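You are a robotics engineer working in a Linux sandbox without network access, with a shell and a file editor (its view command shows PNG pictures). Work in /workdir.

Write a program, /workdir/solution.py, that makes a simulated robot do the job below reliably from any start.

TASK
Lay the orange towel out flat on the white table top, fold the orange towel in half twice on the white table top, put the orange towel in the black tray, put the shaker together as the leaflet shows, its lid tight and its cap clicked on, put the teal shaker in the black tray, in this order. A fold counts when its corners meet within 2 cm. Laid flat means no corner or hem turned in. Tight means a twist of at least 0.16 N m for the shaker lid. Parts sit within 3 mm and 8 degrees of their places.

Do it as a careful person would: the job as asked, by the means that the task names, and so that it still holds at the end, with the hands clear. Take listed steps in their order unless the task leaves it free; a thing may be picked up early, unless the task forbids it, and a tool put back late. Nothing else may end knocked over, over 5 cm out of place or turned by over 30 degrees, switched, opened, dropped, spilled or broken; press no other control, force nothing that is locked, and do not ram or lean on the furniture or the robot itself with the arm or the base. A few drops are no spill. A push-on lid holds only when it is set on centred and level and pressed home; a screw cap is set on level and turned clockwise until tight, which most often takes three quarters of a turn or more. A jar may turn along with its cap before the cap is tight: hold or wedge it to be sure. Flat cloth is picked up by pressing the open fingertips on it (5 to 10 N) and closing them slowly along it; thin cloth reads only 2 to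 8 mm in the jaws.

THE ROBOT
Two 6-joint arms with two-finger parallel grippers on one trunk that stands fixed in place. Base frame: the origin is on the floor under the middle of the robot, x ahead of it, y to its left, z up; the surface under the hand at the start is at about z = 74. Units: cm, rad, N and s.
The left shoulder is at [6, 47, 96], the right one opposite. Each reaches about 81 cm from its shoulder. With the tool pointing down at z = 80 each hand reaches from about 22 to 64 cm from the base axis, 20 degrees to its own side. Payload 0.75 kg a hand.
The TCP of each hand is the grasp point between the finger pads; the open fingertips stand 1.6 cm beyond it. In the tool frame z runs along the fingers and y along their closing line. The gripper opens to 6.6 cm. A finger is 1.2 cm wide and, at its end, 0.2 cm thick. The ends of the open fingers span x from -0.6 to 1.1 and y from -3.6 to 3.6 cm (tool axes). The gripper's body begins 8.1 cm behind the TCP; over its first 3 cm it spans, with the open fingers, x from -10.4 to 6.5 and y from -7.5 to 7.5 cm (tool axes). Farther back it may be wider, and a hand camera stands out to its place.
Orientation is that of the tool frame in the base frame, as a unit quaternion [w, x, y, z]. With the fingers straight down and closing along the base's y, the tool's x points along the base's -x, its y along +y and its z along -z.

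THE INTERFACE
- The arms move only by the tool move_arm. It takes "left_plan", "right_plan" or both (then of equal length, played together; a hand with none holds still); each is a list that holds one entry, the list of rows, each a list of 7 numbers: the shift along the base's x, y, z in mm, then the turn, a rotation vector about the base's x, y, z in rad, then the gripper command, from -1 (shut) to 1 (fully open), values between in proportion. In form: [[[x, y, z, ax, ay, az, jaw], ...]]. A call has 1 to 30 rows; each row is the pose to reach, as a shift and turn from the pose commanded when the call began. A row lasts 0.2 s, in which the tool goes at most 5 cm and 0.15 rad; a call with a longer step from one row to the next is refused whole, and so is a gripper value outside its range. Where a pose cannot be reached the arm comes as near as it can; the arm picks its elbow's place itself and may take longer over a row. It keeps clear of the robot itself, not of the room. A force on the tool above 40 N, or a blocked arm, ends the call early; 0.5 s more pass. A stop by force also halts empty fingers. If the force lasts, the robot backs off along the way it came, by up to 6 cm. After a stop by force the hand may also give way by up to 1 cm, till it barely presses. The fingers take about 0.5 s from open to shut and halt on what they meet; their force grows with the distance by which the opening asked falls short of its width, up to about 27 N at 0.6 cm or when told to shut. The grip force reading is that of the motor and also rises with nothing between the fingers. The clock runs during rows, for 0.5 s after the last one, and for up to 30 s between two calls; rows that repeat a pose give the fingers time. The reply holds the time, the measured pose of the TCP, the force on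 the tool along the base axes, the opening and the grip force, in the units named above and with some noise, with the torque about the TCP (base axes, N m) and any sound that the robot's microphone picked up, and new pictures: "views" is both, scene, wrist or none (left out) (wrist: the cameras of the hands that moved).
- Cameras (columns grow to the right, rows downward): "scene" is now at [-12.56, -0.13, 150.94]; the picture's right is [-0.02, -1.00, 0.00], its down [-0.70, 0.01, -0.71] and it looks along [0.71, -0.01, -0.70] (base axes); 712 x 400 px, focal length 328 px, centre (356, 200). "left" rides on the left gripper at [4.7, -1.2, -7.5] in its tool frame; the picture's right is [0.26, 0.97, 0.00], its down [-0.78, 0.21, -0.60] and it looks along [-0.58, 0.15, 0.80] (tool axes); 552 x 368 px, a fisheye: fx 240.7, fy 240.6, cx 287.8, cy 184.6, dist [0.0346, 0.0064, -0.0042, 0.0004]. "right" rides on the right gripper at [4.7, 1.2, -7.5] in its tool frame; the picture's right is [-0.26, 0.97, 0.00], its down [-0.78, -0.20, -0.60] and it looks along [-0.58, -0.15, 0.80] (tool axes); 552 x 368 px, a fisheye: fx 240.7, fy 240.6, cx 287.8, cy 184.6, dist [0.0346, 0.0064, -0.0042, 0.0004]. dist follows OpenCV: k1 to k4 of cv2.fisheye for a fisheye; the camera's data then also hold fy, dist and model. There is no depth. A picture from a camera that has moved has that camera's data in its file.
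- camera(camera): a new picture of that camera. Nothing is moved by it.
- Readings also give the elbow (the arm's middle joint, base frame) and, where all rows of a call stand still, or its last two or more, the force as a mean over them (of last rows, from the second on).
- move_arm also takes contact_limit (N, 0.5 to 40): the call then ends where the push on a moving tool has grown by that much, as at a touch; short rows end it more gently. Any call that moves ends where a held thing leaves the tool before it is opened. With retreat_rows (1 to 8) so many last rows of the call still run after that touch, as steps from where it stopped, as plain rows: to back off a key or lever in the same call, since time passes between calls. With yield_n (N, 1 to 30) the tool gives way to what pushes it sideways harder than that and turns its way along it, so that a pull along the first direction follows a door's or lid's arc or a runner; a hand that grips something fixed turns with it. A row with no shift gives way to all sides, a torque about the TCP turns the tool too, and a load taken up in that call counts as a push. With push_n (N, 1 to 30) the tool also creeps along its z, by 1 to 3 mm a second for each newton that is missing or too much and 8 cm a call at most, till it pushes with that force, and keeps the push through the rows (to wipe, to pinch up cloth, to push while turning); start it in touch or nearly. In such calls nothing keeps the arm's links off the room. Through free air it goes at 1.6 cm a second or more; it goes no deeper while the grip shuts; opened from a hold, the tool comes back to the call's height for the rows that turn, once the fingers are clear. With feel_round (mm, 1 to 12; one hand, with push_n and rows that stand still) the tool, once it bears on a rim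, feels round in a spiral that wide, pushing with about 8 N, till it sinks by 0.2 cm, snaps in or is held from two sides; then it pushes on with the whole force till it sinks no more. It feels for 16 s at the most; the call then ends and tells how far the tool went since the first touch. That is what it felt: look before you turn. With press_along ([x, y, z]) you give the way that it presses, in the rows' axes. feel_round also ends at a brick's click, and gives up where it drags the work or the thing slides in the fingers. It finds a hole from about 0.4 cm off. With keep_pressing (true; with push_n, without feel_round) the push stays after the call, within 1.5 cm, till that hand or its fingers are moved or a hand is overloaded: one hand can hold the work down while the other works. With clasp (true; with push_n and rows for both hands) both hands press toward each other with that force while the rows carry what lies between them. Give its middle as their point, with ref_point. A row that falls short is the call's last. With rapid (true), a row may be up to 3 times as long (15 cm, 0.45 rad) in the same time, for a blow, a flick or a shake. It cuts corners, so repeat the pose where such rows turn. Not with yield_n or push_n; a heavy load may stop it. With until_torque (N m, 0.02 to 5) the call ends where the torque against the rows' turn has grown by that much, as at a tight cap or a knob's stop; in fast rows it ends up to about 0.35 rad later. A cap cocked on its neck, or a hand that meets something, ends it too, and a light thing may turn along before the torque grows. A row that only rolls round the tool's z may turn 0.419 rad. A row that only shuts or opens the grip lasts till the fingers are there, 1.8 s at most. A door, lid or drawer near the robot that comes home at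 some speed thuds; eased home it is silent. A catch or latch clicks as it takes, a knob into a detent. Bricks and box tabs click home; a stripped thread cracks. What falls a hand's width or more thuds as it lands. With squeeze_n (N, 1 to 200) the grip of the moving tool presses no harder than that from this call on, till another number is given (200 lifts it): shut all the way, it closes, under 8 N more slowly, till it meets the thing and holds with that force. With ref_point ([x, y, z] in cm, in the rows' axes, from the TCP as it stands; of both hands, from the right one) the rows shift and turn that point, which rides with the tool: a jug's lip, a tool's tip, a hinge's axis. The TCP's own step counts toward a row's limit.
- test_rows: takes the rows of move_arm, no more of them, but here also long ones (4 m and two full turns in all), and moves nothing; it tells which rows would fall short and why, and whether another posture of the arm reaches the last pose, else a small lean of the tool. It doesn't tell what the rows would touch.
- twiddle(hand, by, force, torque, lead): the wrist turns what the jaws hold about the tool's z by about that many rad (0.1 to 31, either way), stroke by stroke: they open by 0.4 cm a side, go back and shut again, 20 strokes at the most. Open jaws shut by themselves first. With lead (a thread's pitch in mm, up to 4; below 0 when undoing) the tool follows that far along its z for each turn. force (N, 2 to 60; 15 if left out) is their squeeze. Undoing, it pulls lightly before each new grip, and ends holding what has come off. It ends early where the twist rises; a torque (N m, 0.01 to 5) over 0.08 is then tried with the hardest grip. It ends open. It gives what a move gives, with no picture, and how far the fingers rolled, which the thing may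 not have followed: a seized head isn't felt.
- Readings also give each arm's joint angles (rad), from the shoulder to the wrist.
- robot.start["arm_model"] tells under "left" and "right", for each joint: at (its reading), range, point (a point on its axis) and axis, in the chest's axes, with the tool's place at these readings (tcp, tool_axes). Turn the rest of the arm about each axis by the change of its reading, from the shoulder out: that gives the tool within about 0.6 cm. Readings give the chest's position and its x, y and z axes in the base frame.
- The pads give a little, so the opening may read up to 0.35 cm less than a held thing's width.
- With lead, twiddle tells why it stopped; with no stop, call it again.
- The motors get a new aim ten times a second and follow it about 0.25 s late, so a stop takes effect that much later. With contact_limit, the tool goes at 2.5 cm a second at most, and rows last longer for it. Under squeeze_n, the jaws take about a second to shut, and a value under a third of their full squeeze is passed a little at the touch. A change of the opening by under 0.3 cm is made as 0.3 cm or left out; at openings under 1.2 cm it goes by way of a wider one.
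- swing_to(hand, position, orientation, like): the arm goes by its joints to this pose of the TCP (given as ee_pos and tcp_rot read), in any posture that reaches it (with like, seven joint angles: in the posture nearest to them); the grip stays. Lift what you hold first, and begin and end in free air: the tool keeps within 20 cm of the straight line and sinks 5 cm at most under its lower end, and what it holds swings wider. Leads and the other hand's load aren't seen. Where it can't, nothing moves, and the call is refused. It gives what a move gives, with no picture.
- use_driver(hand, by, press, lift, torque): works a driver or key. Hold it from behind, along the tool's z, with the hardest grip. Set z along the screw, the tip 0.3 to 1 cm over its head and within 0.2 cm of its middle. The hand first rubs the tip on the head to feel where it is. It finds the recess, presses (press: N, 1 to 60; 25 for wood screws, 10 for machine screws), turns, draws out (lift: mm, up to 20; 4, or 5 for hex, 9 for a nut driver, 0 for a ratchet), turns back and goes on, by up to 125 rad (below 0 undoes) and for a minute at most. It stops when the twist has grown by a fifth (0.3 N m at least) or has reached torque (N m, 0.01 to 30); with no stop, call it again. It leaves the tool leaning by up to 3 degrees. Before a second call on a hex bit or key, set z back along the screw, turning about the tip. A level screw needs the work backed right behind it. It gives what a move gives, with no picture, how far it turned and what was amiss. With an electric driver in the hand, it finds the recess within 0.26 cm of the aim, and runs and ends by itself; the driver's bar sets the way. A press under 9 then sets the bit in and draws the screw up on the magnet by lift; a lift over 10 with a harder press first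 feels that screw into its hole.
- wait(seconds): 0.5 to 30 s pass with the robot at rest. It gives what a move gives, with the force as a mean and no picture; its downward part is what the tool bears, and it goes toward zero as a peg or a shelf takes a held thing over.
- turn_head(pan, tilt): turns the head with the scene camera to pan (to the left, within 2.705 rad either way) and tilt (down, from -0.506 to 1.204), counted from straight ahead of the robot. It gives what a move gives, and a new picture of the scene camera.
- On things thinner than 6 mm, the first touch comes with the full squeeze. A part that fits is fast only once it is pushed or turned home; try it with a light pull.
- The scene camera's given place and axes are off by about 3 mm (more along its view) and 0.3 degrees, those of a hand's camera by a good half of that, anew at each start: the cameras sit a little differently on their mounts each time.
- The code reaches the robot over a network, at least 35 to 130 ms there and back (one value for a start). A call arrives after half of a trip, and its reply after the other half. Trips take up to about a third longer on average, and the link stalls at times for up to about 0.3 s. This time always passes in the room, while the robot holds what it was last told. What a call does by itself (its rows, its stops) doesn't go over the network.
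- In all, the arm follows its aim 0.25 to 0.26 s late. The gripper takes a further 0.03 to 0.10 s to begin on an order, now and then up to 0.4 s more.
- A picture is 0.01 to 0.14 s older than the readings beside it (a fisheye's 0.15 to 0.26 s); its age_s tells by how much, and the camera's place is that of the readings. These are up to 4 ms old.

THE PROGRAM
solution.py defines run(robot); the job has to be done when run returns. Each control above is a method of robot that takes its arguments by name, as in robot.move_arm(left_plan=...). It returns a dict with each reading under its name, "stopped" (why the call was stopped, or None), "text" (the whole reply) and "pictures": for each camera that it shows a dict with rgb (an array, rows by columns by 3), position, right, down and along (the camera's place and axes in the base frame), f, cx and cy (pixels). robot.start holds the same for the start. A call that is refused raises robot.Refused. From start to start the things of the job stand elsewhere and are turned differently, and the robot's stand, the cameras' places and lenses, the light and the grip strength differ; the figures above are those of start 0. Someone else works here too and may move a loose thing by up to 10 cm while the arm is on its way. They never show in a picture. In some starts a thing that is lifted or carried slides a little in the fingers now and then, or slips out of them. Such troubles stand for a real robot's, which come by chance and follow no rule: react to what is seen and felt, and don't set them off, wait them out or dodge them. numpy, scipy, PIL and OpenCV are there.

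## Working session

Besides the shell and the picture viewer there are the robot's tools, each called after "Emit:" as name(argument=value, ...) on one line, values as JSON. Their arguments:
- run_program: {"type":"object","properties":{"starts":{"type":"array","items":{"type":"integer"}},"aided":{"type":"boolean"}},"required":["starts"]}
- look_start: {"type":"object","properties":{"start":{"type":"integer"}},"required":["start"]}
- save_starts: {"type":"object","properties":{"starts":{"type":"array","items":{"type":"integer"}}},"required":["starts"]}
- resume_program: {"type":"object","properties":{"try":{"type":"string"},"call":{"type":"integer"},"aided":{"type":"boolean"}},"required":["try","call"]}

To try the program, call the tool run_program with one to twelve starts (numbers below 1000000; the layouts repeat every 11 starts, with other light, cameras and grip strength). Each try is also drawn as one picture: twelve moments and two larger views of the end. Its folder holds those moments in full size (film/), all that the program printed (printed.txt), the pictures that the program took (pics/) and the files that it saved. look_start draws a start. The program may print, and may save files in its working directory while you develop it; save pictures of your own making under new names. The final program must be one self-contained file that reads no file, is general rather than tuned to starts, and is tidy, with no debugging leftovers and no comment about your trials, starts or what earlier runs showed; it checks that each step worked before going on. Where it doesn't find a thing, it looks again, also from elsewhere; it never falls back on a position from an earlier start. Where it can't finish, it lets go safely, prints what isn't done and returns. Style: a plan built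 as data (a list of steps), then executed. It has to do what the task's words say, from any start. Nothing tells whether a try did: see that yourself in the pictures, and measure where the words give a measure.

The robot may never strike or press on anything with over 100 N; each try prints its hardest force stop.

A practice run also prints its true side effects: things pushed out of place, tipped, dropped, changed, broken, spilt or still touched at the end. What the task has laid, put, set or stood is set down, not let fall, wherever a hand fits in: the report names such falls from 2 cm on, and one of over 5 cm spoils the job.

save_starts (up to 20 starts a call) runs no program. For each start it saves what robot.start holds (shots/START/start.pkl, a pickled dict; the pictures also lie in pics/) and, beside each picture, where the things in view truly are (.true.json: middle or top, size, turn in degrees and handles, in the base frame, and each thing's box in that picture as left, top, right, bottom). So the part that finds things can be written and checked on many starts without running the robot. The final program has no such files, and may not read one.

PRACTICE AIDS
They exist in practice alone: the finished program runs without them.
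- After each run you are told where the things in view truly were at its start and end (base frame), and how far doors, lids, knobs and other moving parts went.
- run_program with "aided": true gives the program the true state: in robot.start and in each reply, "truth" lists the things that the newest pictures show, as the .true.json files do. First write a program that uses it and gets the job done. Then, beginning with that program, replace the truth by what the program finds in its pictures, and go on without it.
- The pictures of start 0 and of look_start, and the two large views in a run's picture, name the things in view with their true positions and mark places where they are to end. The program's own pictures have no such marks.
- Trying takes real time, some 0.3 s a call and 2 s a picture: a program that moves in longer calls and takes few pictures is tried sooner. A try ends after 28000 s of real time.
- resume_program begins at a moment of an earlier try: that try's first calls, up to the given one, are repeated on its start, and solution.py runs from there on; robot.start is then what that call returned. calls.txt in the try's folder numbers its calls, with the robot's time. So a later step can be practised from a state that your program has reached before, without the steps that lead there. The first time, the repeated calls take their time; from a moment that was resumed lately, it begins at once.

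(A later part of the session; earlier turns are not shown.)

```bash
cd /workdir; cat src/h_shaker.py
```

```text
# ---------------------------------------------------------------- building the shaker

# part: how high its foot is over the table where it meets the bottle, and where it sits
SEATS = {BALL: (15.0, 14.3), RING: (15.0, 12.75), STRAINER: (15.0, 14.2), LID: (15.1, 14.35), CAP: (18.35, 17.25)}
HOPS = [(0.0, 0)] * 2 + [(0.15, way) for way in (0, 180, 90, 270)] + [(0.3, way) for way in (45, 225, 135, 315)]
THREAD = (0.7, 9.4)       # the lid goes down by so many cm, in so many rad
TIGHT = 0.175             # N m
WAIST, CHEST = 7.0, 10.0  # how high the bottle is held while it is built, and while it is carried


def site(bench):
    """Where the shaker is built: the left hand reaches it from above, the right one from the side."""
    return zone_point(bench, 7.0, 8.0, 0.0)


def print_bearing(view, foot):
    """The bearing at which the bottle's column of figures stands."""
    bearings, heights = bearing(view.p - foot) + np.arange(-66, 67), np.arange(2.05, 12.5, 0.1)
    wall = foot + BOTTLE.radius * np.array([heading(b) for b in bearings]) + heights[:, None, None] * UP
    red = view.sample(view.rgb[..., 0].astype(np.float32), view.project(wall))
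    figures = np.cos(2 * np.pi * (heights - 3.1) / 2.09) @ (red - ndimage.gaussian_filter1d(red, 10, axis=0))
    return float(bearings[np.argmax(ndimage.gaussian_filter1d(figures, 13, mode="constant"))])


def stand_bottle(job):
    """Stand the bottle at the site, its figures turned to where the right hand will come from."""
    bench, spot = job.bench, site(job.bench)
    make_room(job, PARTS[1:])
    for _ in range(3):
        bench.park()
        scene, wanted = job.rig.scene(), 0.0
        if BOTTLE in bench.places and bench.spot_again(BOTTLE, scene) is not None:
            wanted = wrap(job.rig.right.outward(spot) + 170 - print_bearing(scene, bench.places[BOTTLE]))
            if at_site(job) and abs(wanted) < 35:
                return
        pick(job, BOTTLE)
        R = turned_for(job, spot, wanted)
        if R is None:
            raise Trouble("the bottle cannot be stood where the shaker is to be built")
        put_down(job, spot, R)


def at_site(job):
    return BOTTLE in job.bench.places and norm(job.bench.places[BOTTLE] - site(job.bench)) < 3


def side_pose(arm, foot, height, back=0.0):
    """The hand lying nearly level, round the bottle's body or so far short of it."""
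    outward = arm.outward(foot)
    R = tool(outward, 80 - 1.7 * np.clip(height - WAIST, 0, 3))
    return foot + height * UP - PAD * R[:, 0] - back * heading(outward), R


def hold_bottle(job):
    """Take the standing bottle from the side with the right hand, and press it onto the table."""
    rig, bench, arm = job.rig, job.bench, job.rig.right
    for _ in range(4):
        find_bottle(job)
        foot = bench.places[BOTTLE]
        if arm.q[4] > 0:
            bench.go(arm, side_pose(arm, foot, 23, 11)[0], tool(arm.outward(foot), 35), opening=FULL_OPENING)
            rig.swing(arm, *side_pose(arm, foot, 23, 11))
        for back in (8, 8, 4):
            rig.settle(arm, *side_pose(arm, foot, WAIST, back), within=0.15)
            view = rig.look(arm)
            before, foot = foot, bench.spot_again(BOTTLE, view)
            if foot is None or back == 4 and norm(foot - before) > 1.0:
                break
            if back == 8:
                job.eye = print_bearing(view, foot) + 78.5
        else:
            rig.settle(arm, *side_pose(arm, foot, WAIST), within=0.15, speed=4)
            if clasp_bottle(job):
                rig.steer(arm, arm.bearing_down(6.0), 4)
                return
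        release_bottle(job)
        bench.park(arm)
    raise Trouble("the right hand does not get hold of the bottle")


def find_bottle(job):
    bench = job.bench
    if BOTTLE not in bench.places or LID not in job.fitted and bench.spot_again(BOTTLE, job.rig.scene()) is None:
        if not bench.find_parts(bench.look_around(), [BOTTLE]):
            raise Trouble("the bottle is not to be found")


def clasp_bottle(job):
    job.rig.grip([job.rig.right], 0.0, rows=5, squeeze_n=200)
    return has_bottle(job)


def has_bottle(job):
    return job.rig.right.holding and abs(job.rig.right.opening - 2 * BOTTLE.radius) < 0.4


def open_round_bottle(job):
    rig, arm = job.rig, job.rig.right
    rig.steer(arm, arm.bearing_down(0.0), 3)
    rig.grip([arm], FULL_OPENING, rows=6)


def release_bottle(job):
    arm = job.rig.right
    open_round_bottle(job)
    job.rig.move(arm, arm.p - 7 * heading(arm.outward(arm.p)), speed=5)


def bottle_foot(job):
    """The table point under the mouth of the held bottle."""
    return at(job.rig.right.p + job.rig.right.R @ job.mouth, TABLE)


def seat_of(job, part):
    """How high the part's foot is once it is on."""
    sunk = THREAD[0] * min(job.screwed / THREAD[1], 1.0) if part is LID else 0.0
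    return 0.0 if part is BOTTLE else SEATS[part][1] - sunk


def look_from_above(job, height=BOTTLE.height):
    """The left hand's view of the bottle's top, from where it brings the parts."""
    arm, foot = job.rig.left, job.bench.places[BOTTLE]
    R = tool(arm.outward(foot))
    job.bench.go(arm, foot + (height + 2.5) * UP - R @ TIPS, R, opening=FULL_OPENING)
    return job.rig.look(arm)


def look_inside(job):
    """How bright the bottle's floor is, seen straight down its mouth, against the table."""
    arm, foot = job.rig.left, bottle_foot(job)
    R = tool(arm.outward(foot) + 80)
    job.bench.go(arm, foot + 27.5 * UP - R @ (arm.camera_p - [0.8, 0, 0]), R)
    view = job.rig.look(arm)
    green = view.rgb[..., 1].astype(np.float32)
    floor = foot + 2 * UP + np.linspace(0.3, 1.8, 8)[:, None, None] * Part.CIRCLE
    return float(view.sample(green, view.project(floor)).mean() / np.median(green[labelled(view) == WHITE]))


def outline_of(job, part):
    """The shape that a part shows once it is on the bottle, and how high that shape's foot is."""
    return (COLLAR, SEATS[RING][1]) if part is STRAINER else (part, seat_of(job, part))


def find_mouth(job):
    """Have the left hand's camera find the top of the held bottle; tell how far that has shifted in the grip."""
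    bench, right = job.bench, job.rig.right
    top = next(part for part in (LID, STRAINER, BOTTLE) if part in job.fitted + [BOTTLE])
    shape, foot = outline_of(job, top)
    view = look_from_above(job, seat_of(job, top) + top.height)
    seen = shape.fit(view, bench.places[BOTTLE] + foot * UP, reach=0.8, fine=0.01)[0]
    if shape.match(view, seen)[0] < 0.6:
        return np.inf
    bench.places[BOTTLE] = at(seen, TABLE)
    before, job.mouth = job.mouth, right.R.T @ (at(seen, TABLE + BOTTLE.height) - right.p)
    return 0.0 if before is None else norm(job.mouth - before)


def steady_bottle(job):
    """Have the right hand hold the bottle upright, and know where its top is."""
    bench = job.bench
    if has_bottle(job) and job.mouth is not None:
        if job.fitted[-1:] == [STRAINER] or find_mouth(job) < 0.55:       # the strainer hides the mouth
            return
    if has_bottle(job):
        bench.park()
        release_bottle(job)
    make_room(job, [part for part in job.loose() if part is not BOTTLE])
    bench.park()
    hold_bottle(job)
    job.mouth = None
    if find_mouth(job) > 0:
        raise Trouble("the bottle's top is not to be made out")


def sight_held(job, adopt=True):
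    """Find how the part sits between the fingers: the view, its foot, and by how much it has tipped."""
    arm, (part, foot, axes) = job.rig.left, job.held
    view, (p, R) = job.rig.look(arm), arm.pose()
    shifts = np.c_[R.T, np.zeros((3, 3))]
    tipping = np.r_[-np.cross(0.3 * R[:, 1], part.tips * UP), 0.3 * R[:, 1]]
    plain = part.fit(view, p + R @ foot, R @ axes, shifts[:2], reach=0.7, fine=0.01)
    slid = part.fit(view, *plain, shifts if part is BALL else np.vstack([shifts, tipping]), reach=1.0, fine=0.01)
    tipped = np.degrees(norm(logm(slid[1] @ plain[1].T)))
    best = slid if part.match(view, *slid)[0] > part.match(view, *plain)[0] + 0.04 else plain
    if adopt:
        if part.match(view, *best)[0] < (0.4 if part is BALL else 0.55):
            raise Trouble(f"the {part.name} does not sit well in the fingers")
        job.held = (part, R.T @ (best[0] - p), R.T @ best[1])
    return view, best[0], tipped


def level(job, R):
    """This tool, tipped so that the held part stands upright."""
    return expm(np.cross(R @ job.held[2][:, 2], UP)) @ R


def bring(job, part):
    """Fetch a part and hold it up beside the bottle's mouth; give the tool's axes for putting it on."""
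    arm = job.rig.left
    pick(job, part)
    outward = arm.outward(bottle_foot(job))
    beside = bottle_foot(job) + 12.5 * heading(outward + 90)
    R = turn(UP, outward - bearing(-arm.R[:, 0])) @ arm.R
    carry(job, beside + 1.5 * UP - R @ job.held[1], R)
    view, foot, _ = sight_held(job)
    if part is RING:
        swing = wrap(job.eye - ring_eye(view, foot))
        R = turn(UP, np.clip(swing, -165, 165)) @ R
    carry(job, beside + (SEATS[part][0] + 2.5) * UP - R @ job.held[1], R)
    sight_held(job)
    return R


def set_on(job, R):
    """Lower the held part onto its seat, trying again a hair to each side if it stops short."""
    rig, arm, part = job.rig, job.rig.left, job.held[0]
    entry, seat = SEATS[part]

    def pose(height):
        axes = level(job, R)
        if part is BALL:          # the fingertips stay out of the mouth, where they could not open
            height = max(height, BOTTLE.height + 0.35 + TIP - job.held[1][2])
        return bottle_foot(job) + height * UP + hop - axes @ job.held[1], axes

    def lower(heights, lag):
        for height in heights:
            rig.creep(arm, *pose(height))
            if not holds(arm, part):
                raise Trouble(f"the {part.name} slipped from the fingers")
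            if arm.p[2] > pose(height)[0][2] + lag:
                return False
        return True

    for distance, way in HOPS:
        hop = distance * heading(way)
        for _ in range(3):
            rig.move(arm, *pose(entry + 2.6), speed=6)
            lower(entry + np.array([2.0, 1.5, 1.0, 0.55]), 1.0)
            if norm((arm.p - pose(entry)[0])[:2]) < 0.1:
                break
        entered = lower(entry + np.array([0.15, -0.25, -0.6]), 0.4)
        if entered and part is RING:
            entered = sight_held(job, adopt=False)[2] < 7.0
        if entered:
            deepest = seat - (0.0 if part is BALL else 0.35)
            lower(np.linspace(entry - 0.6, deepest, 2 + int(2 * (entry - seat)))[1:], 0.55)
            if arm.p[2] < pose(seat)[0][2] + 0.4:
                return
        rig.move(arm, at(arm.p, pose(entry + 2.6)[0][2]), speed=3)
        sight_held(job)
    raise Trouble(f"the {part.name} does not go on")


def leave(job):
    """Let go of the part that sits on the bottle."""
    rig, arm, part = job.rig, job.rig.left, job.held[0]
    if part is not BALL:
        rig.steer(arm, arm.bearing_down(2.0), 3)
    rig.grip([arm], gape(part), rows=4)
    job.held = None
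    rig.move(arm, at(arm.p, TABLE + SEATS[part][0] + part.height + TIP + 1.0), speed=4)


def roll(job, angle, speed=0.12, **options):
    """Turn only the left wrist, to this angle; less is clockwise."""
    arm = job.rig.left
    return job.rig.steer(arm, np.r_[arm.aim[:5], angle], 1 + int(abs(angle - arm.aim[5]) / speed), **options)


def stroke(job):
    """Turn the gripped lid on; tell the twist that it ends with, over that of its free run."""
    rig, arm = job.rig, job.rig.left
    free = [0.11]
    while arm.q[5] > -2.3:
        before = arm.q[5]
        ran = roll(job, max(before - 0.6, -2.6), 0.05, until_torque=0.25)
        job.screwed += before - arm.q[5]
        twists = [rig.reply["left_moment"][2]]
        if ran and twists[0] < np.mean(free) + 0.1:
            free.append(twists[0])
            continue
        for _ in range(5):
            roll(job, arm.aim[5] - 0.04, 0.02)
            twists.append(rig.reply["left_moment"][2])
        if np.mean(twists[2:]) - np.mean(free) > TIGHT:
            return np.mean(twists[2:]) - np.mean(free)
    return 0.0


def screw_lid(job):
    """Turn the lid clockwise by its spout, stroke by stroke, until it resists."""
    rig, arm = job.rig, job.rig.left
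    steady_bottle(job)
    for _ in range(5):
        roll(job, 2.6)
        R = tool(bearing(-arm.R[:, 0]))
        p = grip_pose(LID, bottle_foot(job) + seat_of(job, LID) * UP, R)
        rig.move(arm, p + 1.8 * UP, R, opening=gape(LID))
        if rig.sink(arm, p, R) and rig.grip([arm], 0.0, rows=4) and holds(arm, LID):
            rig.steer(arm, arm.bearing_down(7.0), 3)
            before, job.twist = job.screwed, stroke(job)
            if job.twist and job.screwed < 0.6 * THREAD[1]:       # it binds too early: it is cocked
                roll(job, 2.6, 0.05)
                job.screwed, job.twist = before, 0.0
        rig.grip([arm], gape(LID), rows=3)
        rig.move(arm, p + 2.5 * UP, R=tool(bearing(-arm.R[:, 0])), speed=5)
        if job.twist:
            break
    roll(job, 0.0)


def lid_is_tight(job):
    return job.twist > TIGHT and sits(job, LID)


def press_cap(job):
    rig, arm = job.rig, job.rig.left
    for force in (10, 15, 20, 25, 30):
        if "snap" not in rig.heard:
            rig.steer(arm, arm.bearing_down(force), 5)
    if "snap" not in rig.heard:
        raise Trouble("the cap does not click")


def fit(job, part):
    """Put the next part on the bottle."""
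    steady_bottle(job)
    if part is BALL and job.empty is None:
        job.empty = look_inside(job)
    R = bring(job, part)
    job.rig.heard = ""
    set_on(job, R)
    if part is CAP:
        press_cap(job)
    leave(job)


def sits(job, part):
    """Whether the left hand's camera shows the part in its place."""
    if part is BALL:
        there = look_inside(job) > job.empty + 0.01
    else:
        shape, foot = outline_of(job, part)
        seat = bottle_foot(job) + foot * UP
        view = look_from_above(job, max(BOTTLE.height, seat_of(job, part) + part.height))
        seen = shape.fit(view, seat, reach=0.6)[0]
        there = norm(seen - seat) < 0.55 and shape.match(view, seen)[0] > (0.62 if shape is COLLAR else 0.5)
    if there and part not in job.fitted:
        job.fitted.append(part)
    return there


def tray_spot(job):
    """The spot in the far half of the tray that lies clearest of its rim and of the towel."""
    bench, scene = job.bench, job.rig.scene()
    bench.follow_tray(scene)
    grid = Grid.around(bench.tray[0], 22, 0.25)
    towel = grid.seen(scene, labelled(scene) == ORANGE, TABLE + 2.5) > 0.5
    towel = cv2.morphologyEx(towel.astype(np.uint8), cv2.MORPH_OPEN, disc(2))
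    room = np.minimum(ndimage.distance_transform_edt(1 - towel) * grid.step, -bench.off_tray(grid.points) - 1.0)
    own = (grid.points - bench.tray[0]) @ turn(UP, bench.tray[1])
    score = np.where(own[..., 0] > 6, np.minimum(room, 5.5) + 0.02 * own[..., 0] - 0.01 * abs(own[..., 1]), -9)
    best = np.unravel_index(np.argmax(score), room.shape)
    return grid.points[best] + TRAY_FLOOR * UP


def stow_shaker(job):
    """Carry the shaker by its body to the free end of the tray."""
    rig, bench, arm = job.rig, job.bench, job.rig.right

    def carry_along(points):
        going = rig.follow({arm: [side_pose(arm, point, grasp) for point in points]}, speed=7)
        bench.places[BOTTLE] = at(arm.p + PAD * arm.R[:, 0], TABLE)
        if not going or not has_bottle(job):
            raise Trouble("the shaker slipped from the fingers")

    bench.park()
    if not has_bottle(job):
        if BOTTLE in bench.places and bench.off_tray(bench.places[BOTTLE]) < 0:
            return
        hold_bottle(job)
    start = at(arm.p + PAD * arm.R[:, 0], TABLE)
    open_round_bottle(job)
    rig.settle(arm, *side_pose(arm, start, CHEST), speed=3, within=0.15)
    if not clasp_bottle(job):
        raise Trouble("the right hand lost the shaker")
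    grasp, spot = arm.p[2] - TABLE, tray_spot(job)
    way = np.linspace(start, at(spot, TABLE), 13)
    carry_along(way + np.where(bench.off_tray(way) > 10, 1.5, 5.0)[:, None] * UP)
    middle = bench.tray[0]
    again = tray_spot(job)
    if norm(bench.tray[0] - middle) > 2.5:
        spot = again
        carry_along([at(spot, TABLE + 5.0)])
    carry_along([spot + 1.0 * UP])
    rig.move(arm, *side_pose(arm, spot - 0.7 * UP, grasp), speed=2, free=False)
    release_bottle(job)


def shaker_in_tray(job):
    bench = job.bench
    bench.park()
    scene = job.rig.scene()
    bench.follow_tray(scene)
    foot = BOTTLE.fit(scene, bench.places[BOTTLE] + TRAY_FLOOR * UP, reach=2.0)[0]
    match, sight = BOTTLE.match(scene, foot)
    return match > 0.7 and sight > 0.25 and bench.off_tray(foot) < -BOTTLE.radius


def drop_shaker(job):
    """Stand the shaker down if the right hand still holds it, and take that hand away."""
    arm = job.rig.right
    if has_bottle(job):
        foot = at(arm.p + PAD * arm.R[:, 0], TABLE)
        job.rig.move(arm, *side_pose(arm, foot, min(arm.p[2] - TABLE, CHEST - 0.7)), speed=2, free=False)
    if arm.q[4] < 0:
        release_bottle(job)
```

```bash
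cd /workdir; awk '/CHECK screw_lid/{p=1} p' runs/058_start50/log.txt | cut -c1-200 | head -50; sed -n '1095,1125p' runs/058_start50/calls.txt | cut -c1-220
```

```text
CHECK screw_lid True c1069 t1952
== checkpoint screw_lid call 1069 t 1951.9 real 3667
done: screw the lid tight
   in hand cap [0.43 0.04 2.01] tipped 9.7
   in hand cap [ 0.22 -0.04  2.09] tipped 14.8
>> seat c1102 shaker [36.2  5.8] z74.0 y-11 t0 | cap [36.2  5.7] z91.1 y34 t7 L [36.42  6.12 91.7 ] 2.79 R [35.86  6.35 81.28] F [6.8, -8.6, 12.7]
   [1106] move_arm: heard: snap
trouble: the left hand cannot reach [37.  6. 97.]
trouble: the cap is not to be found
trouble: the cap is not to be found
trouble: the cap is not to be found
LEFT ['put the cap in its place', 'put the shaker in the tray']
1095 1989.7 s move_arm
1096 1990.9 s move_arm
1097 1992.0 s move_arm
1098 1993.2 s move_arm
1099 1994.3 s move_arm
1100 1995.5 s move_arm
1101 1996.7 s move_arm
1102 1996.7 s camera
1103 1998.5 s move_arm
1104 2000.3 s move_arm
1105 2002.0 s move_arm
1106 2003.8 s move_arm
1107 2005.1 s move_arm
1108 2006.9 s move_arm
1109 2008.7 s move_arm
1110 2010.0 s move_arm
1111 2011.6 s move_arm
1112 2011.7 s camera
1113 2015.7 s move_arm
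1114 2018.7 s move_arm
1115 2018.8 s camera
1116 2020.9 s move_arm
1117 2021.0 s camera
1118 2024.0 s move_arm
1119 2024.0 s camera
1120 2027.4 s move_arm
1121 2027.4 s camera
1122 2030.6 s move_arm
1123 2030.7 s camera
1124 2034.2 s move_arm
1125 2034.2 s camera
```

```bash
cd /workdir; cat src/b_rig.py
```

```text
class Arm:
    """One arm: its readings, its calibration and the friction in its joints."""

    BAND = np.array([4.0, 12.0, 8.5, 2.0, 2.4, 4.5]) * 1e-3    # dead band of each joint
    SAG = np.array([0.0, 42.0, 35.0, 0.0, 0.0, 0.0]) * 1e-3    # droop per metre of lever
    WEIGHT = 18.0                                              # the load that this droop stands for

    def __init__(self, side, start):
        self.side = side
        self.sign = 1.0 if side == "left" else -1.0
        self.kin = Kinematics(start["arm_model"][side], np.array(start["chest position"]))
        self.offsets, self.shift = np.zeros(6), np.zeros(3)
        self.read(start)
        self.aim = self.q + self.sag(self.q)
        self.jaw = 1.0
        picture = start["pictures"][side]
        p, R = self.pose()
        self.camera_p, self.camera_R = R.T @ (picture["position"] - p), R.T @ camera_axes(picture)

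    def read(self, reply):
        self.q = np.array(reply[self.side + "_joint angles"])[self.kin.used]
        self.opening = reply[self.side + "_opening"]

    def sag(self, q):
        return self.SAG * self.kin.levers(q)

    def pose(self, q=None):
        p, R, _ = self.kin.forward((self.q if q is None else q) + self.offsets)
        return p + self.shift, R

    @property
    def p(self):
        return self.pose()[0]

    @property
    def R(self):
        return self.pose()[1]

    def solve(self, p, R, q=None):
        if q is None:
            away = p - self.kin.shoulder
            q = np.array([-self.sign * np.arctan2(away[1], away[0]), 0.3, 1.3, 0.0, 1.3, 0.0])
            R0 = self.kin.forward(q)[1]
            q[5] = self.kin.forward(q)[2][3:, 5] @ logm(R @ R0.T)
        return self.kin.inverse(p - self.shift, R, q, self.offsets)

    def outward(self, p):
        return bearing(p[:2] - self.kin.shoulder[:2])

    def reaches(self, p, R, spare=1.0):
        """Whether the arm gets there with this much to spare, clear of the trunk and without a straight wrist."""
        p = np.asarray(p, float)
        beyond = spare * unit(p - self.kin.shoulder)
        q = self.solve(p + beyond, R)
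        if q is None or q[4] < 0.22:
            return False
        read_p, read_R, _ = self.kin.forward(q)
        wrist = read_p - beyond - 8.4 * read_R[:, 2]
        return wrist[0] > 25.2 or wrist[2] > 93.5

    def reaching(self, point, R):
        """The pose that has the fingertips at this point: these axes, or leant otherwise as the reach asks."""
        lean, axis = np.degrees(np.arccos(np.clip(-R[2, 2], -1, 1))), np.cross(UP, R[:, 2])
        upright, outward = turn(axis, lean) @ R, heading(self.outward(point) - 90)
        for leant in itertools.chain((turn(axis, less) @ R for less in np.arange(0, lean, 3)),
                                     (turn(outward, more) @ upright for more in np.r_[0:91:3, -3:-22:-3])):
            if self.reaches(point - leant @ TIPS, leant):
                return point - leant @ TIPS, leant
        raise Trouble(f"the {self.side} hand cannot reach {np.round(point)}")

    def touching(self, point, yaw=None, lean=0.0, toward=0.0):
        """The pose that has the fingertips at this point, leant toward a bearing as far as the reach allows."""
        return self.reaching(point, tool(self.outward(point) if yaw is None else yaw, lean, toward))

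    @property
    def tips(self):
        return self.p + self.R @ TIPS

    @property
    def holding(self):
        return self.jaw < -0.9 and self.opening > 0.1

    def bearing_down(self, force):
        """The joint command that makes the tool press straight down from where it is."""
        return self.q + self.sag(self.q) - self.SAG * self.kin.forward(self.q)[2][2] / 100 * force / self.WEIGHT

    def view(self, picture, q=None):
        p, R = self.pose(q)
        opening = self.opening if q is None else FULL_OPENING
        return View(picture, p + R @ self.camera_p, R @ self.camera_R, (p, R, opening))

    def route(self, poses):
        """From here through these poses: in straight lines, or by the joints where the arm cannot follow those."""
        route, q = [self.pose()], self.q
        for p, R in poses:
            p, end = np.asarray(p, float), q
            for pose in glide([route[-1], (p, R)], 12):
                end = None if end is None else self.solve(*pose, end)
            if end is None:
                end = next((way for way in (self.solve(p, R), self.solve(p, R, q)) if way is not None), None)
                if end is None:
                    raise Trouble(f"the {self.side} hand cannot reach {np.round(p)}")
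                route += [self.pose(q + share * (end - q)) for share in np.arange(1, 10) / 10]
            route.append((p, R))
            q = end
        return route

    def aims(self, path):
        """Joint commands that make the tool follow the path in spite of droop and friction."""
        q, rest = self.q, self.q
        slack = np.clip((self.aim - q - self.sag(q)) / self.BAND, -1, 1)
        aims = []
        for p, R, _ in path:
            q = self.solve(p, R, q)
            if q is None:
                raise Trouble(f"the {self.side} hand cannot reach {np.round(p)}")
            moves = abs(q - rest) > 0.0008
            slack, rest = np.where(moves, np.sign(q - rest), slack), np.where(moves, q, rest)
            aims.append(rest + self.sag(rest) + self.BAND * slack)
        return aims

    def rows(self, aims, jaws):
        p0, R0, _ = self.kin.forward(self.aim)
        poses = [self.kin.forward(aim) for aim in aims]
        return [[float(v) for v in np.r_[10 * (p - p0), logm(R @ R0.T), jaw]]
                for (p, R, _), jaw in zip(poses, jaws)]

    def loosen(self):
        """In free air the command lies within the dead band of the reading."""
        rest = self.q + self.sag(self.q)
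        self.aim = rest + np.clip(self.aim - rest, -self.BAND, self.BAND)


def jaw_for(opening):
    return float(np.clip(2 * opening / FULL_OPENING - 1, -1, 1))


def rows_needed(poses, speed):
    length = sum(norm(b[0] - a[0]) for a, b in zip(poses, poses[1:]))
    angle = sum(norm(logm(b[1] @ a[1].T)) for a, b in zip(poses, poses[1:]))
    return int(np.ceil(1.25 * max(length / (0.2 * speed), angle / 0.1, 0.7)))


def glide(poses, count):
    """`count` poses along the polyline through these, easing in and out."""
    spans = [max(norm(b[0] - a[0]), 25 * norm(logm(b[1] @ a[1].T)), 1e-6)
             for a, b in zip(poses, poses[1:])]
    marks = np.r_[0, np.cumsum(spans)] / sum(spans)
    t = (np.arange(count) + 0.5) / count
    pace = np.minimum(1, np.minimum(t, 1 - t) / 0.18 + 0.05)
    out = []
    for s in np.cumsum(pace) / pace.sum():
        k = min(np.searchsorted(marks, s) - 1, len(spans) - 1)
        u = (s - marks[k]) / (marks[k + 1] - marks[k])
        (p0, R0), (p1, R1) = poses[k], poses[k + 1]
        out.append((p0 + u * (p1 - p0), expm(u * logm(R1 @ R0.T)) @ R0))
    return out


class Rig:
    """The robot, moved in calibrated coordinates."""

    def __init__(self, robot):
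        self.robot = robot
        self.left, self.right = Arm("left", robot.start), Arm("right", robot.start)
        self.arms = (self.left, self.right)
        self.scene_shift, self.scene_turn = np.zeros(3), np.eye(3)
        self.reply = robot.start
        self.heard = ""

    def other(self, arm):
        return self.right if arm is self.left else self.left

    def call(self, name, **arguments):
        try:
            self.reply = getattr(self.robot, name)(**arguments)
        except self.robot.Refused as refusal:
            raise Trouble(f"{name} was refused: {refusal}")
        for arm in self.arms:
            arm.read(self.reply)
        self.heard += str(self.reply.get("heard") or "")
        return self.reply

    def send(self, commands, free=True, **options):
        """Play joint commands, {arm: (aims, jaws)}; tell whether all rows ran."""
        count = max(len(aims) for aims, _ in commands.values())
        for first in range(0, count, 30):
            steps = range(first, min(first + 30, count))
            parts = {arm: ([aims[min(k, len(aims) - 1)] for k in steps],
                           [jaws[min(k, len(jaws) - 1)] for k in steps])
                     for arm, (aims, jaws) in commands.items()}
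            plans = {arm.side + "_plan": [arm.rows(*part)] for arm, part in parts.items()}
            reply = self.call("move_arm", **plans, **options)
            stopped = reply["stopped"] or "robot's body" in reply["text"]
            for arm, (aims, jaws) in parts.items():
                arm.aim = arm.q + arm.sag(arm.q) if stopped else aims[-1]
                arm.jaw = jaws[-1]
            if stopped:
                return False
        for arm in commands:
            if free:
                arm.loosen()
        return True

    def follow(self, routes, speed=12.0, opening=None, hold=1, free=True, **options):
        """Move the hands together, each through its list of (position, axes)."""
        routes = {arm: arm.route(poses) for arm, poses in routes.items()}
        count = max(rows_needed(poses, speed) for poses in routes.values())
        for _ in range(4):
            commands = {}
            for arm, poses in routes.items():
                jaw = arm.jaw if opening is None else jaw_for(opening)
                path = [(p, R, jaw) for p, R in glide(poses, count)]
                path += path[-1:] * hold
                commands[arm] = (arm.aims(path), [jaw] * len(path))
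            if all(self.steps_fit(arm, aims) for arm, (aims, _) in commands.items()):
                break
            count = int(count * 1.4) + 1
        return self.send(commands, free, **options)

    @staticmethod
    def steps_fit(arm, aims):
        poses = [arm.kin.forward(aim) for aim in [arm.aim] + aims]
        return all(norm(b[0] - a[0]) < 4.8 and norm(logm(b[1] @ a[1].T)) < 0.145
                   for a, b in zip(poses, poses[1:]))

    def move(self, arm, p=None, R=None, **options):
        pose = (arm.p if p is None else p, arm.R if R is None else R)
        return self.follow({arm: [pose]}, **options)

    def settle(self, arm, p, R, within=0.08, **options):
        """Move there and correct until the readings agree."""
        for _ in range(4):
            if not self.move(arm, p, R, **options):
                return False
            if norm(arm.p - p) < within and norm(logm(arm.R @ R.T)) < 0.012:
                break
        return True

    def creep(self, arm, p, R):
        """A short, exact step: each joint keeps the lead that it needed on the step before."""
        goal = arm.solve(p, R, arm.q)
        if goal is None:
            raise Trouble(f"the {arm.side} hand cannot reach {np.round(p)}")
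        lack, lead = goal - arm.q, arm.aim - arm.q - arm.sag(arm.q)
        way = np.sign(lack) * (abs(lack) > 0.0007)
        lead = np.where(way == 0, 0.7 * lead, way * np.clip(way * lead, 0.7 * arm.BAND, 1.4 * arm.BAND))
        return self.steer(arm, goal + arm.sag(goal) + lead, 2 + int(2 * norm(p - arm.p)))

    def sink(self, arm, p, R, lag=0.45):
        """Creep straight down to a pose; tell whether nothing held the hand up."""
        for z in np.linspace(arm.p[2], p[2], 2 + int(abs(arm.p[2] - p[2]) / 0.7))[1:]:
            if not self.creep(arm, at(p, z), R) or arm.p[2] > z + lag:
                return False
        if norm(arm.p - p) > 0.15:
            self.creep(arm, p, R)
        return norm(arm.p - p) < 0.35

    def swing(self, arm, p, R):
        """Go there by the joints, which may take the wrist through its straight position."""
        q = arm.solve(p, R)
        if q is None:
            raise Trouble(f"the {arm.side} hand cannot reach {np.round(p)}")
        aim, like = q + arm.sag(q), np.zeros(7)
        like[arm.kin.used] = aim
        p, R, _ = arm.kin.forward(aim)
        self.call("swing_to", hand=arm.side, position=p.tolist(), like=like.tolist(),
                  orientation=np.roll(Rotation.from_matrix(R).as_quat(), 1).tolist())
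        arm.aim = aim
        arm.loosen()

    def steer(self, arm, aim, rows, **options):
        """Change the joint command evenly, over so many rows."""
        aims = list(np.linspace(arm.aim, aim, rows + 1)[1:]) + [aim]
        return self.send({arm: (aims, [arm.jaw] * len(aims))}, free=False, **options)

    def grip(self, arms, opening, rows=1, **options):
        """Change only the opening, over so many rows."""
        commands = {}
        for arm in arms:
            jaws = np.linspace(arm.jaw, jaw_for(opening), rows + 1)[1:]
            commands[arm] = ([arm.aim] * (rows + 2), list(jaws))
        return self.send(commands, free=False, **options)

    def picture(self, camera):
        return self.robot.camera(camera=camera)["pictures"][camera]

    def look(self, arm):
        return arm.view(self.picture(arm.side))

    def scene(self, picture=None):
        picture = picture or self.picture("scene")
        return View(picture, picture["position"] + self.scene_shift,
                    self.scene_turn @ camera_axes(picture))


# ---------------------------------------------------------------- calibration

TABLE = 74.0              # the calibrated frame is tied to the table top by touch


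def features(view):
    grey = cv2.cvtColor(view.rgb, cv2.COLOR_RGB2GRAY)
    dark = (grey < 0.3 * np.percentile(grey, 90)).astype(np.uint8)
    robot_body = cv2.morphologyEx(dark, cv2.MORPH_OPEN, np.ones((21 if view.fisheye else 13,) * 2))
    sift = cv2.SIFT_create(contrastThreshold=0.015)
    points, codes = sift.detectAndCompute(grey, 1 - cv2.dilate(robot_body, np.ones((9, 9))))
    if len(points) < 2:
        return np.zeros((0, 3)), np.zeros((0, 128))
    pixels = np.array([point.pt for point in points]) - 0.25
    return view.own_rays(pixels), np.sqrt(codes / codes.sum(1, keepdims=True))


def match_views(views):
    """Pairs of rays, in camera axes, that two pictures have to the same spot."""
    found = [features(view) for view in views]
    pairs = []
    for i, j in itertools.combinations(range(len(views)), 2):
        (rays_i, codes_i), (rays_j, codes_j) = found[i], found[j]
        if min(len(rays_i), len(rays_j)) < 2:
            continue
        a, b = rays_i @ views[i].R.T, rays_j @ views[j].R.T
        spots = views[i].p + a * (TABLE + 3 - views[i].p[2]) / np.minimum(a[:, 2:], -0.05)
        near = unit(spots - views[j].p) @ b.T > np.cos(np.radians(22))
        likeness = np.where(near, codes_i @ codes_j.T, 0)
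        best = likeness.argmax(1)
        second, first = np.sqrt(np.maximum(2 - 2 * np.sort(likeness, 1)[:, -2:], 0)).T
        mutual = likeness.argmax(0)[best] == np.arange(len(a))
        for k in np.nonzero(mutual & (first < 0.75 * second) & (first < 0.49))[0]:
            pairs.append((i, j, rays_i[k], rays_j[best[k]]))
    return [np.array(column) for column in zip(*pairs)]


def fingertips(arm, pictures):
    """The sharp corners of the open fingers: (place in the tool frame, pixel)."""
    light = np.max([p["rgb"].mean(2) / np.percentile(p["rgb"], 90) for p in pictures], 0).astype(np.float32)
    view = View(pictures[0], arm.camera_p, arm.camera_R)
    steps = np.arange(-13, 13, 0.2)
    for side in (-1, 1):
        corner = np.array([0.83, side * 3.35, TIP])
        guess = view.project(corner)
        way = unit(guess - view.project(corner + [-0.6, side * 0.15, -0.8]))
        grid = guess + np.stack(np.meshgrid(steps, steps), -1)
        patch = view.sample(light, grid)
        dark = grid[patch < np.percentile(patch, [3, 80]).mean()]
        yield corner, dark[dark @ way > (dark @ way).max() - 0.5].mean(0)


class Calibration:
    """Joint offsets and camera mounts, from what the cameras see in common and from touches."""

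    HAND = np.r_[np.radians([1.5, 1, 1, 3, 3, 3]), [0.3] * 3, np.radians([0.2] * 3), [0.12] * 3]
    SPREAD = np.r_[HAND, HAND, np.radians([0.3] * 3), [0.3] * 3]

    def __init__(self, rig, shots, scene_picture):
        self.rig, self.shots, self.scene_picture = rig, shots, scene_picture
        self.mounts = [(arm.camera_p, arm.camera_R) for arm in rig.arms]
        self.touches = []
        self.tips = []
        for arm in rig.arms:
            own = [picture for owner, _, picture in shots if owner is arm]
            self.tips += [(arm, own[0], corner, pixel) for corner, pixel in fingertips(arm, own)]
        self.x = np.zeros(len(self.SPREAD))
        self.pairs = match_views(self.views())
        if not self.pairs:
            raise Trouble("the cameras see nothing in common")

    def views(self):
        return [arm.view(picture, q) for arm, q, picture in self.shots] + [self.rig.scene(self.scene_picture)]

    def adopt(self, x):
        x = x * self.SPREAD
        for arm, (p, R), own in zip(self.rig.arms, self.mounts, x[:30].reshape(2, 15)):
            arm.offsets, arm.shift = own[:6], own[6:9]
            arm.camera_R, arm.camera_p = expm(own[9:12]) @ R, p + own[12:]
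        self.rig.scene_turn, self.rig.scene_shift = expm(x[30:33]), x[33:]

    def misses(self, x):
        """By how many pixels each pair of rays fails to meet."""
        self.adopt(x)
        views = self.views()
        places, axes = np.array([v.p for v in views]), np.array([v.R for v in views])
        i, j, a, b = self.pairs
        a, b = np.einsum("nij,nj->ni", axes[i], a), np.einsum("nij,nj->ni", axes[j], b)
        base = unit(places[j] - places[i])
        na, nb = np.cross(base, a), np.cross(base, b)
        return 240 * (na * b).sum(1) / np.sqrt((na ** 2).sum(1) + (nb ** 2).sum(1) + 1e-9)

    def fit(self, scales):
        def residuals(x):
            seen = self.misses(x) * weights
            felt = [(lowest_tip(*arm.pose(q), 0.0) - TABLE) / 0.03 for arm, q in self.touches]
            tips = [View(picture, arm.camera_p, arm.camera_R).project(corner) - pixel
                    for arm, picture, corner, pixel in self.tips]
            return np.r_[seen, felt, np.ravel(tips) / 0.6, x]

        for scale in scales:
            weights = 1 / (1 + (self.misses(self.x) / scale) ** 2) / max(scale, 1.5)
            self.x = least_squares(residuals, self.x, max_nfev=3).x
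        good = abs(self.misses(self.x)) < 1.2
        owners = np.array([arm.side for arm, _, _ in self.shots] + ["scene"])
        return {side: int((good & ((owners[self.pairs[0]] == side) | (owners[self.pairs[1]] == side))).sum())
                for side in ("left", "right", "scene")}


def lowest_tip(p, R, opening):
    """The height of the lowest corner of the fingertips."""
    return p[2] + TIP * R[2, 2] + min(0.83 * R[2, 0], -0.3 * R[2, 0]) - (opening / 2 + 0.2) * abs(R[2, 1])
```

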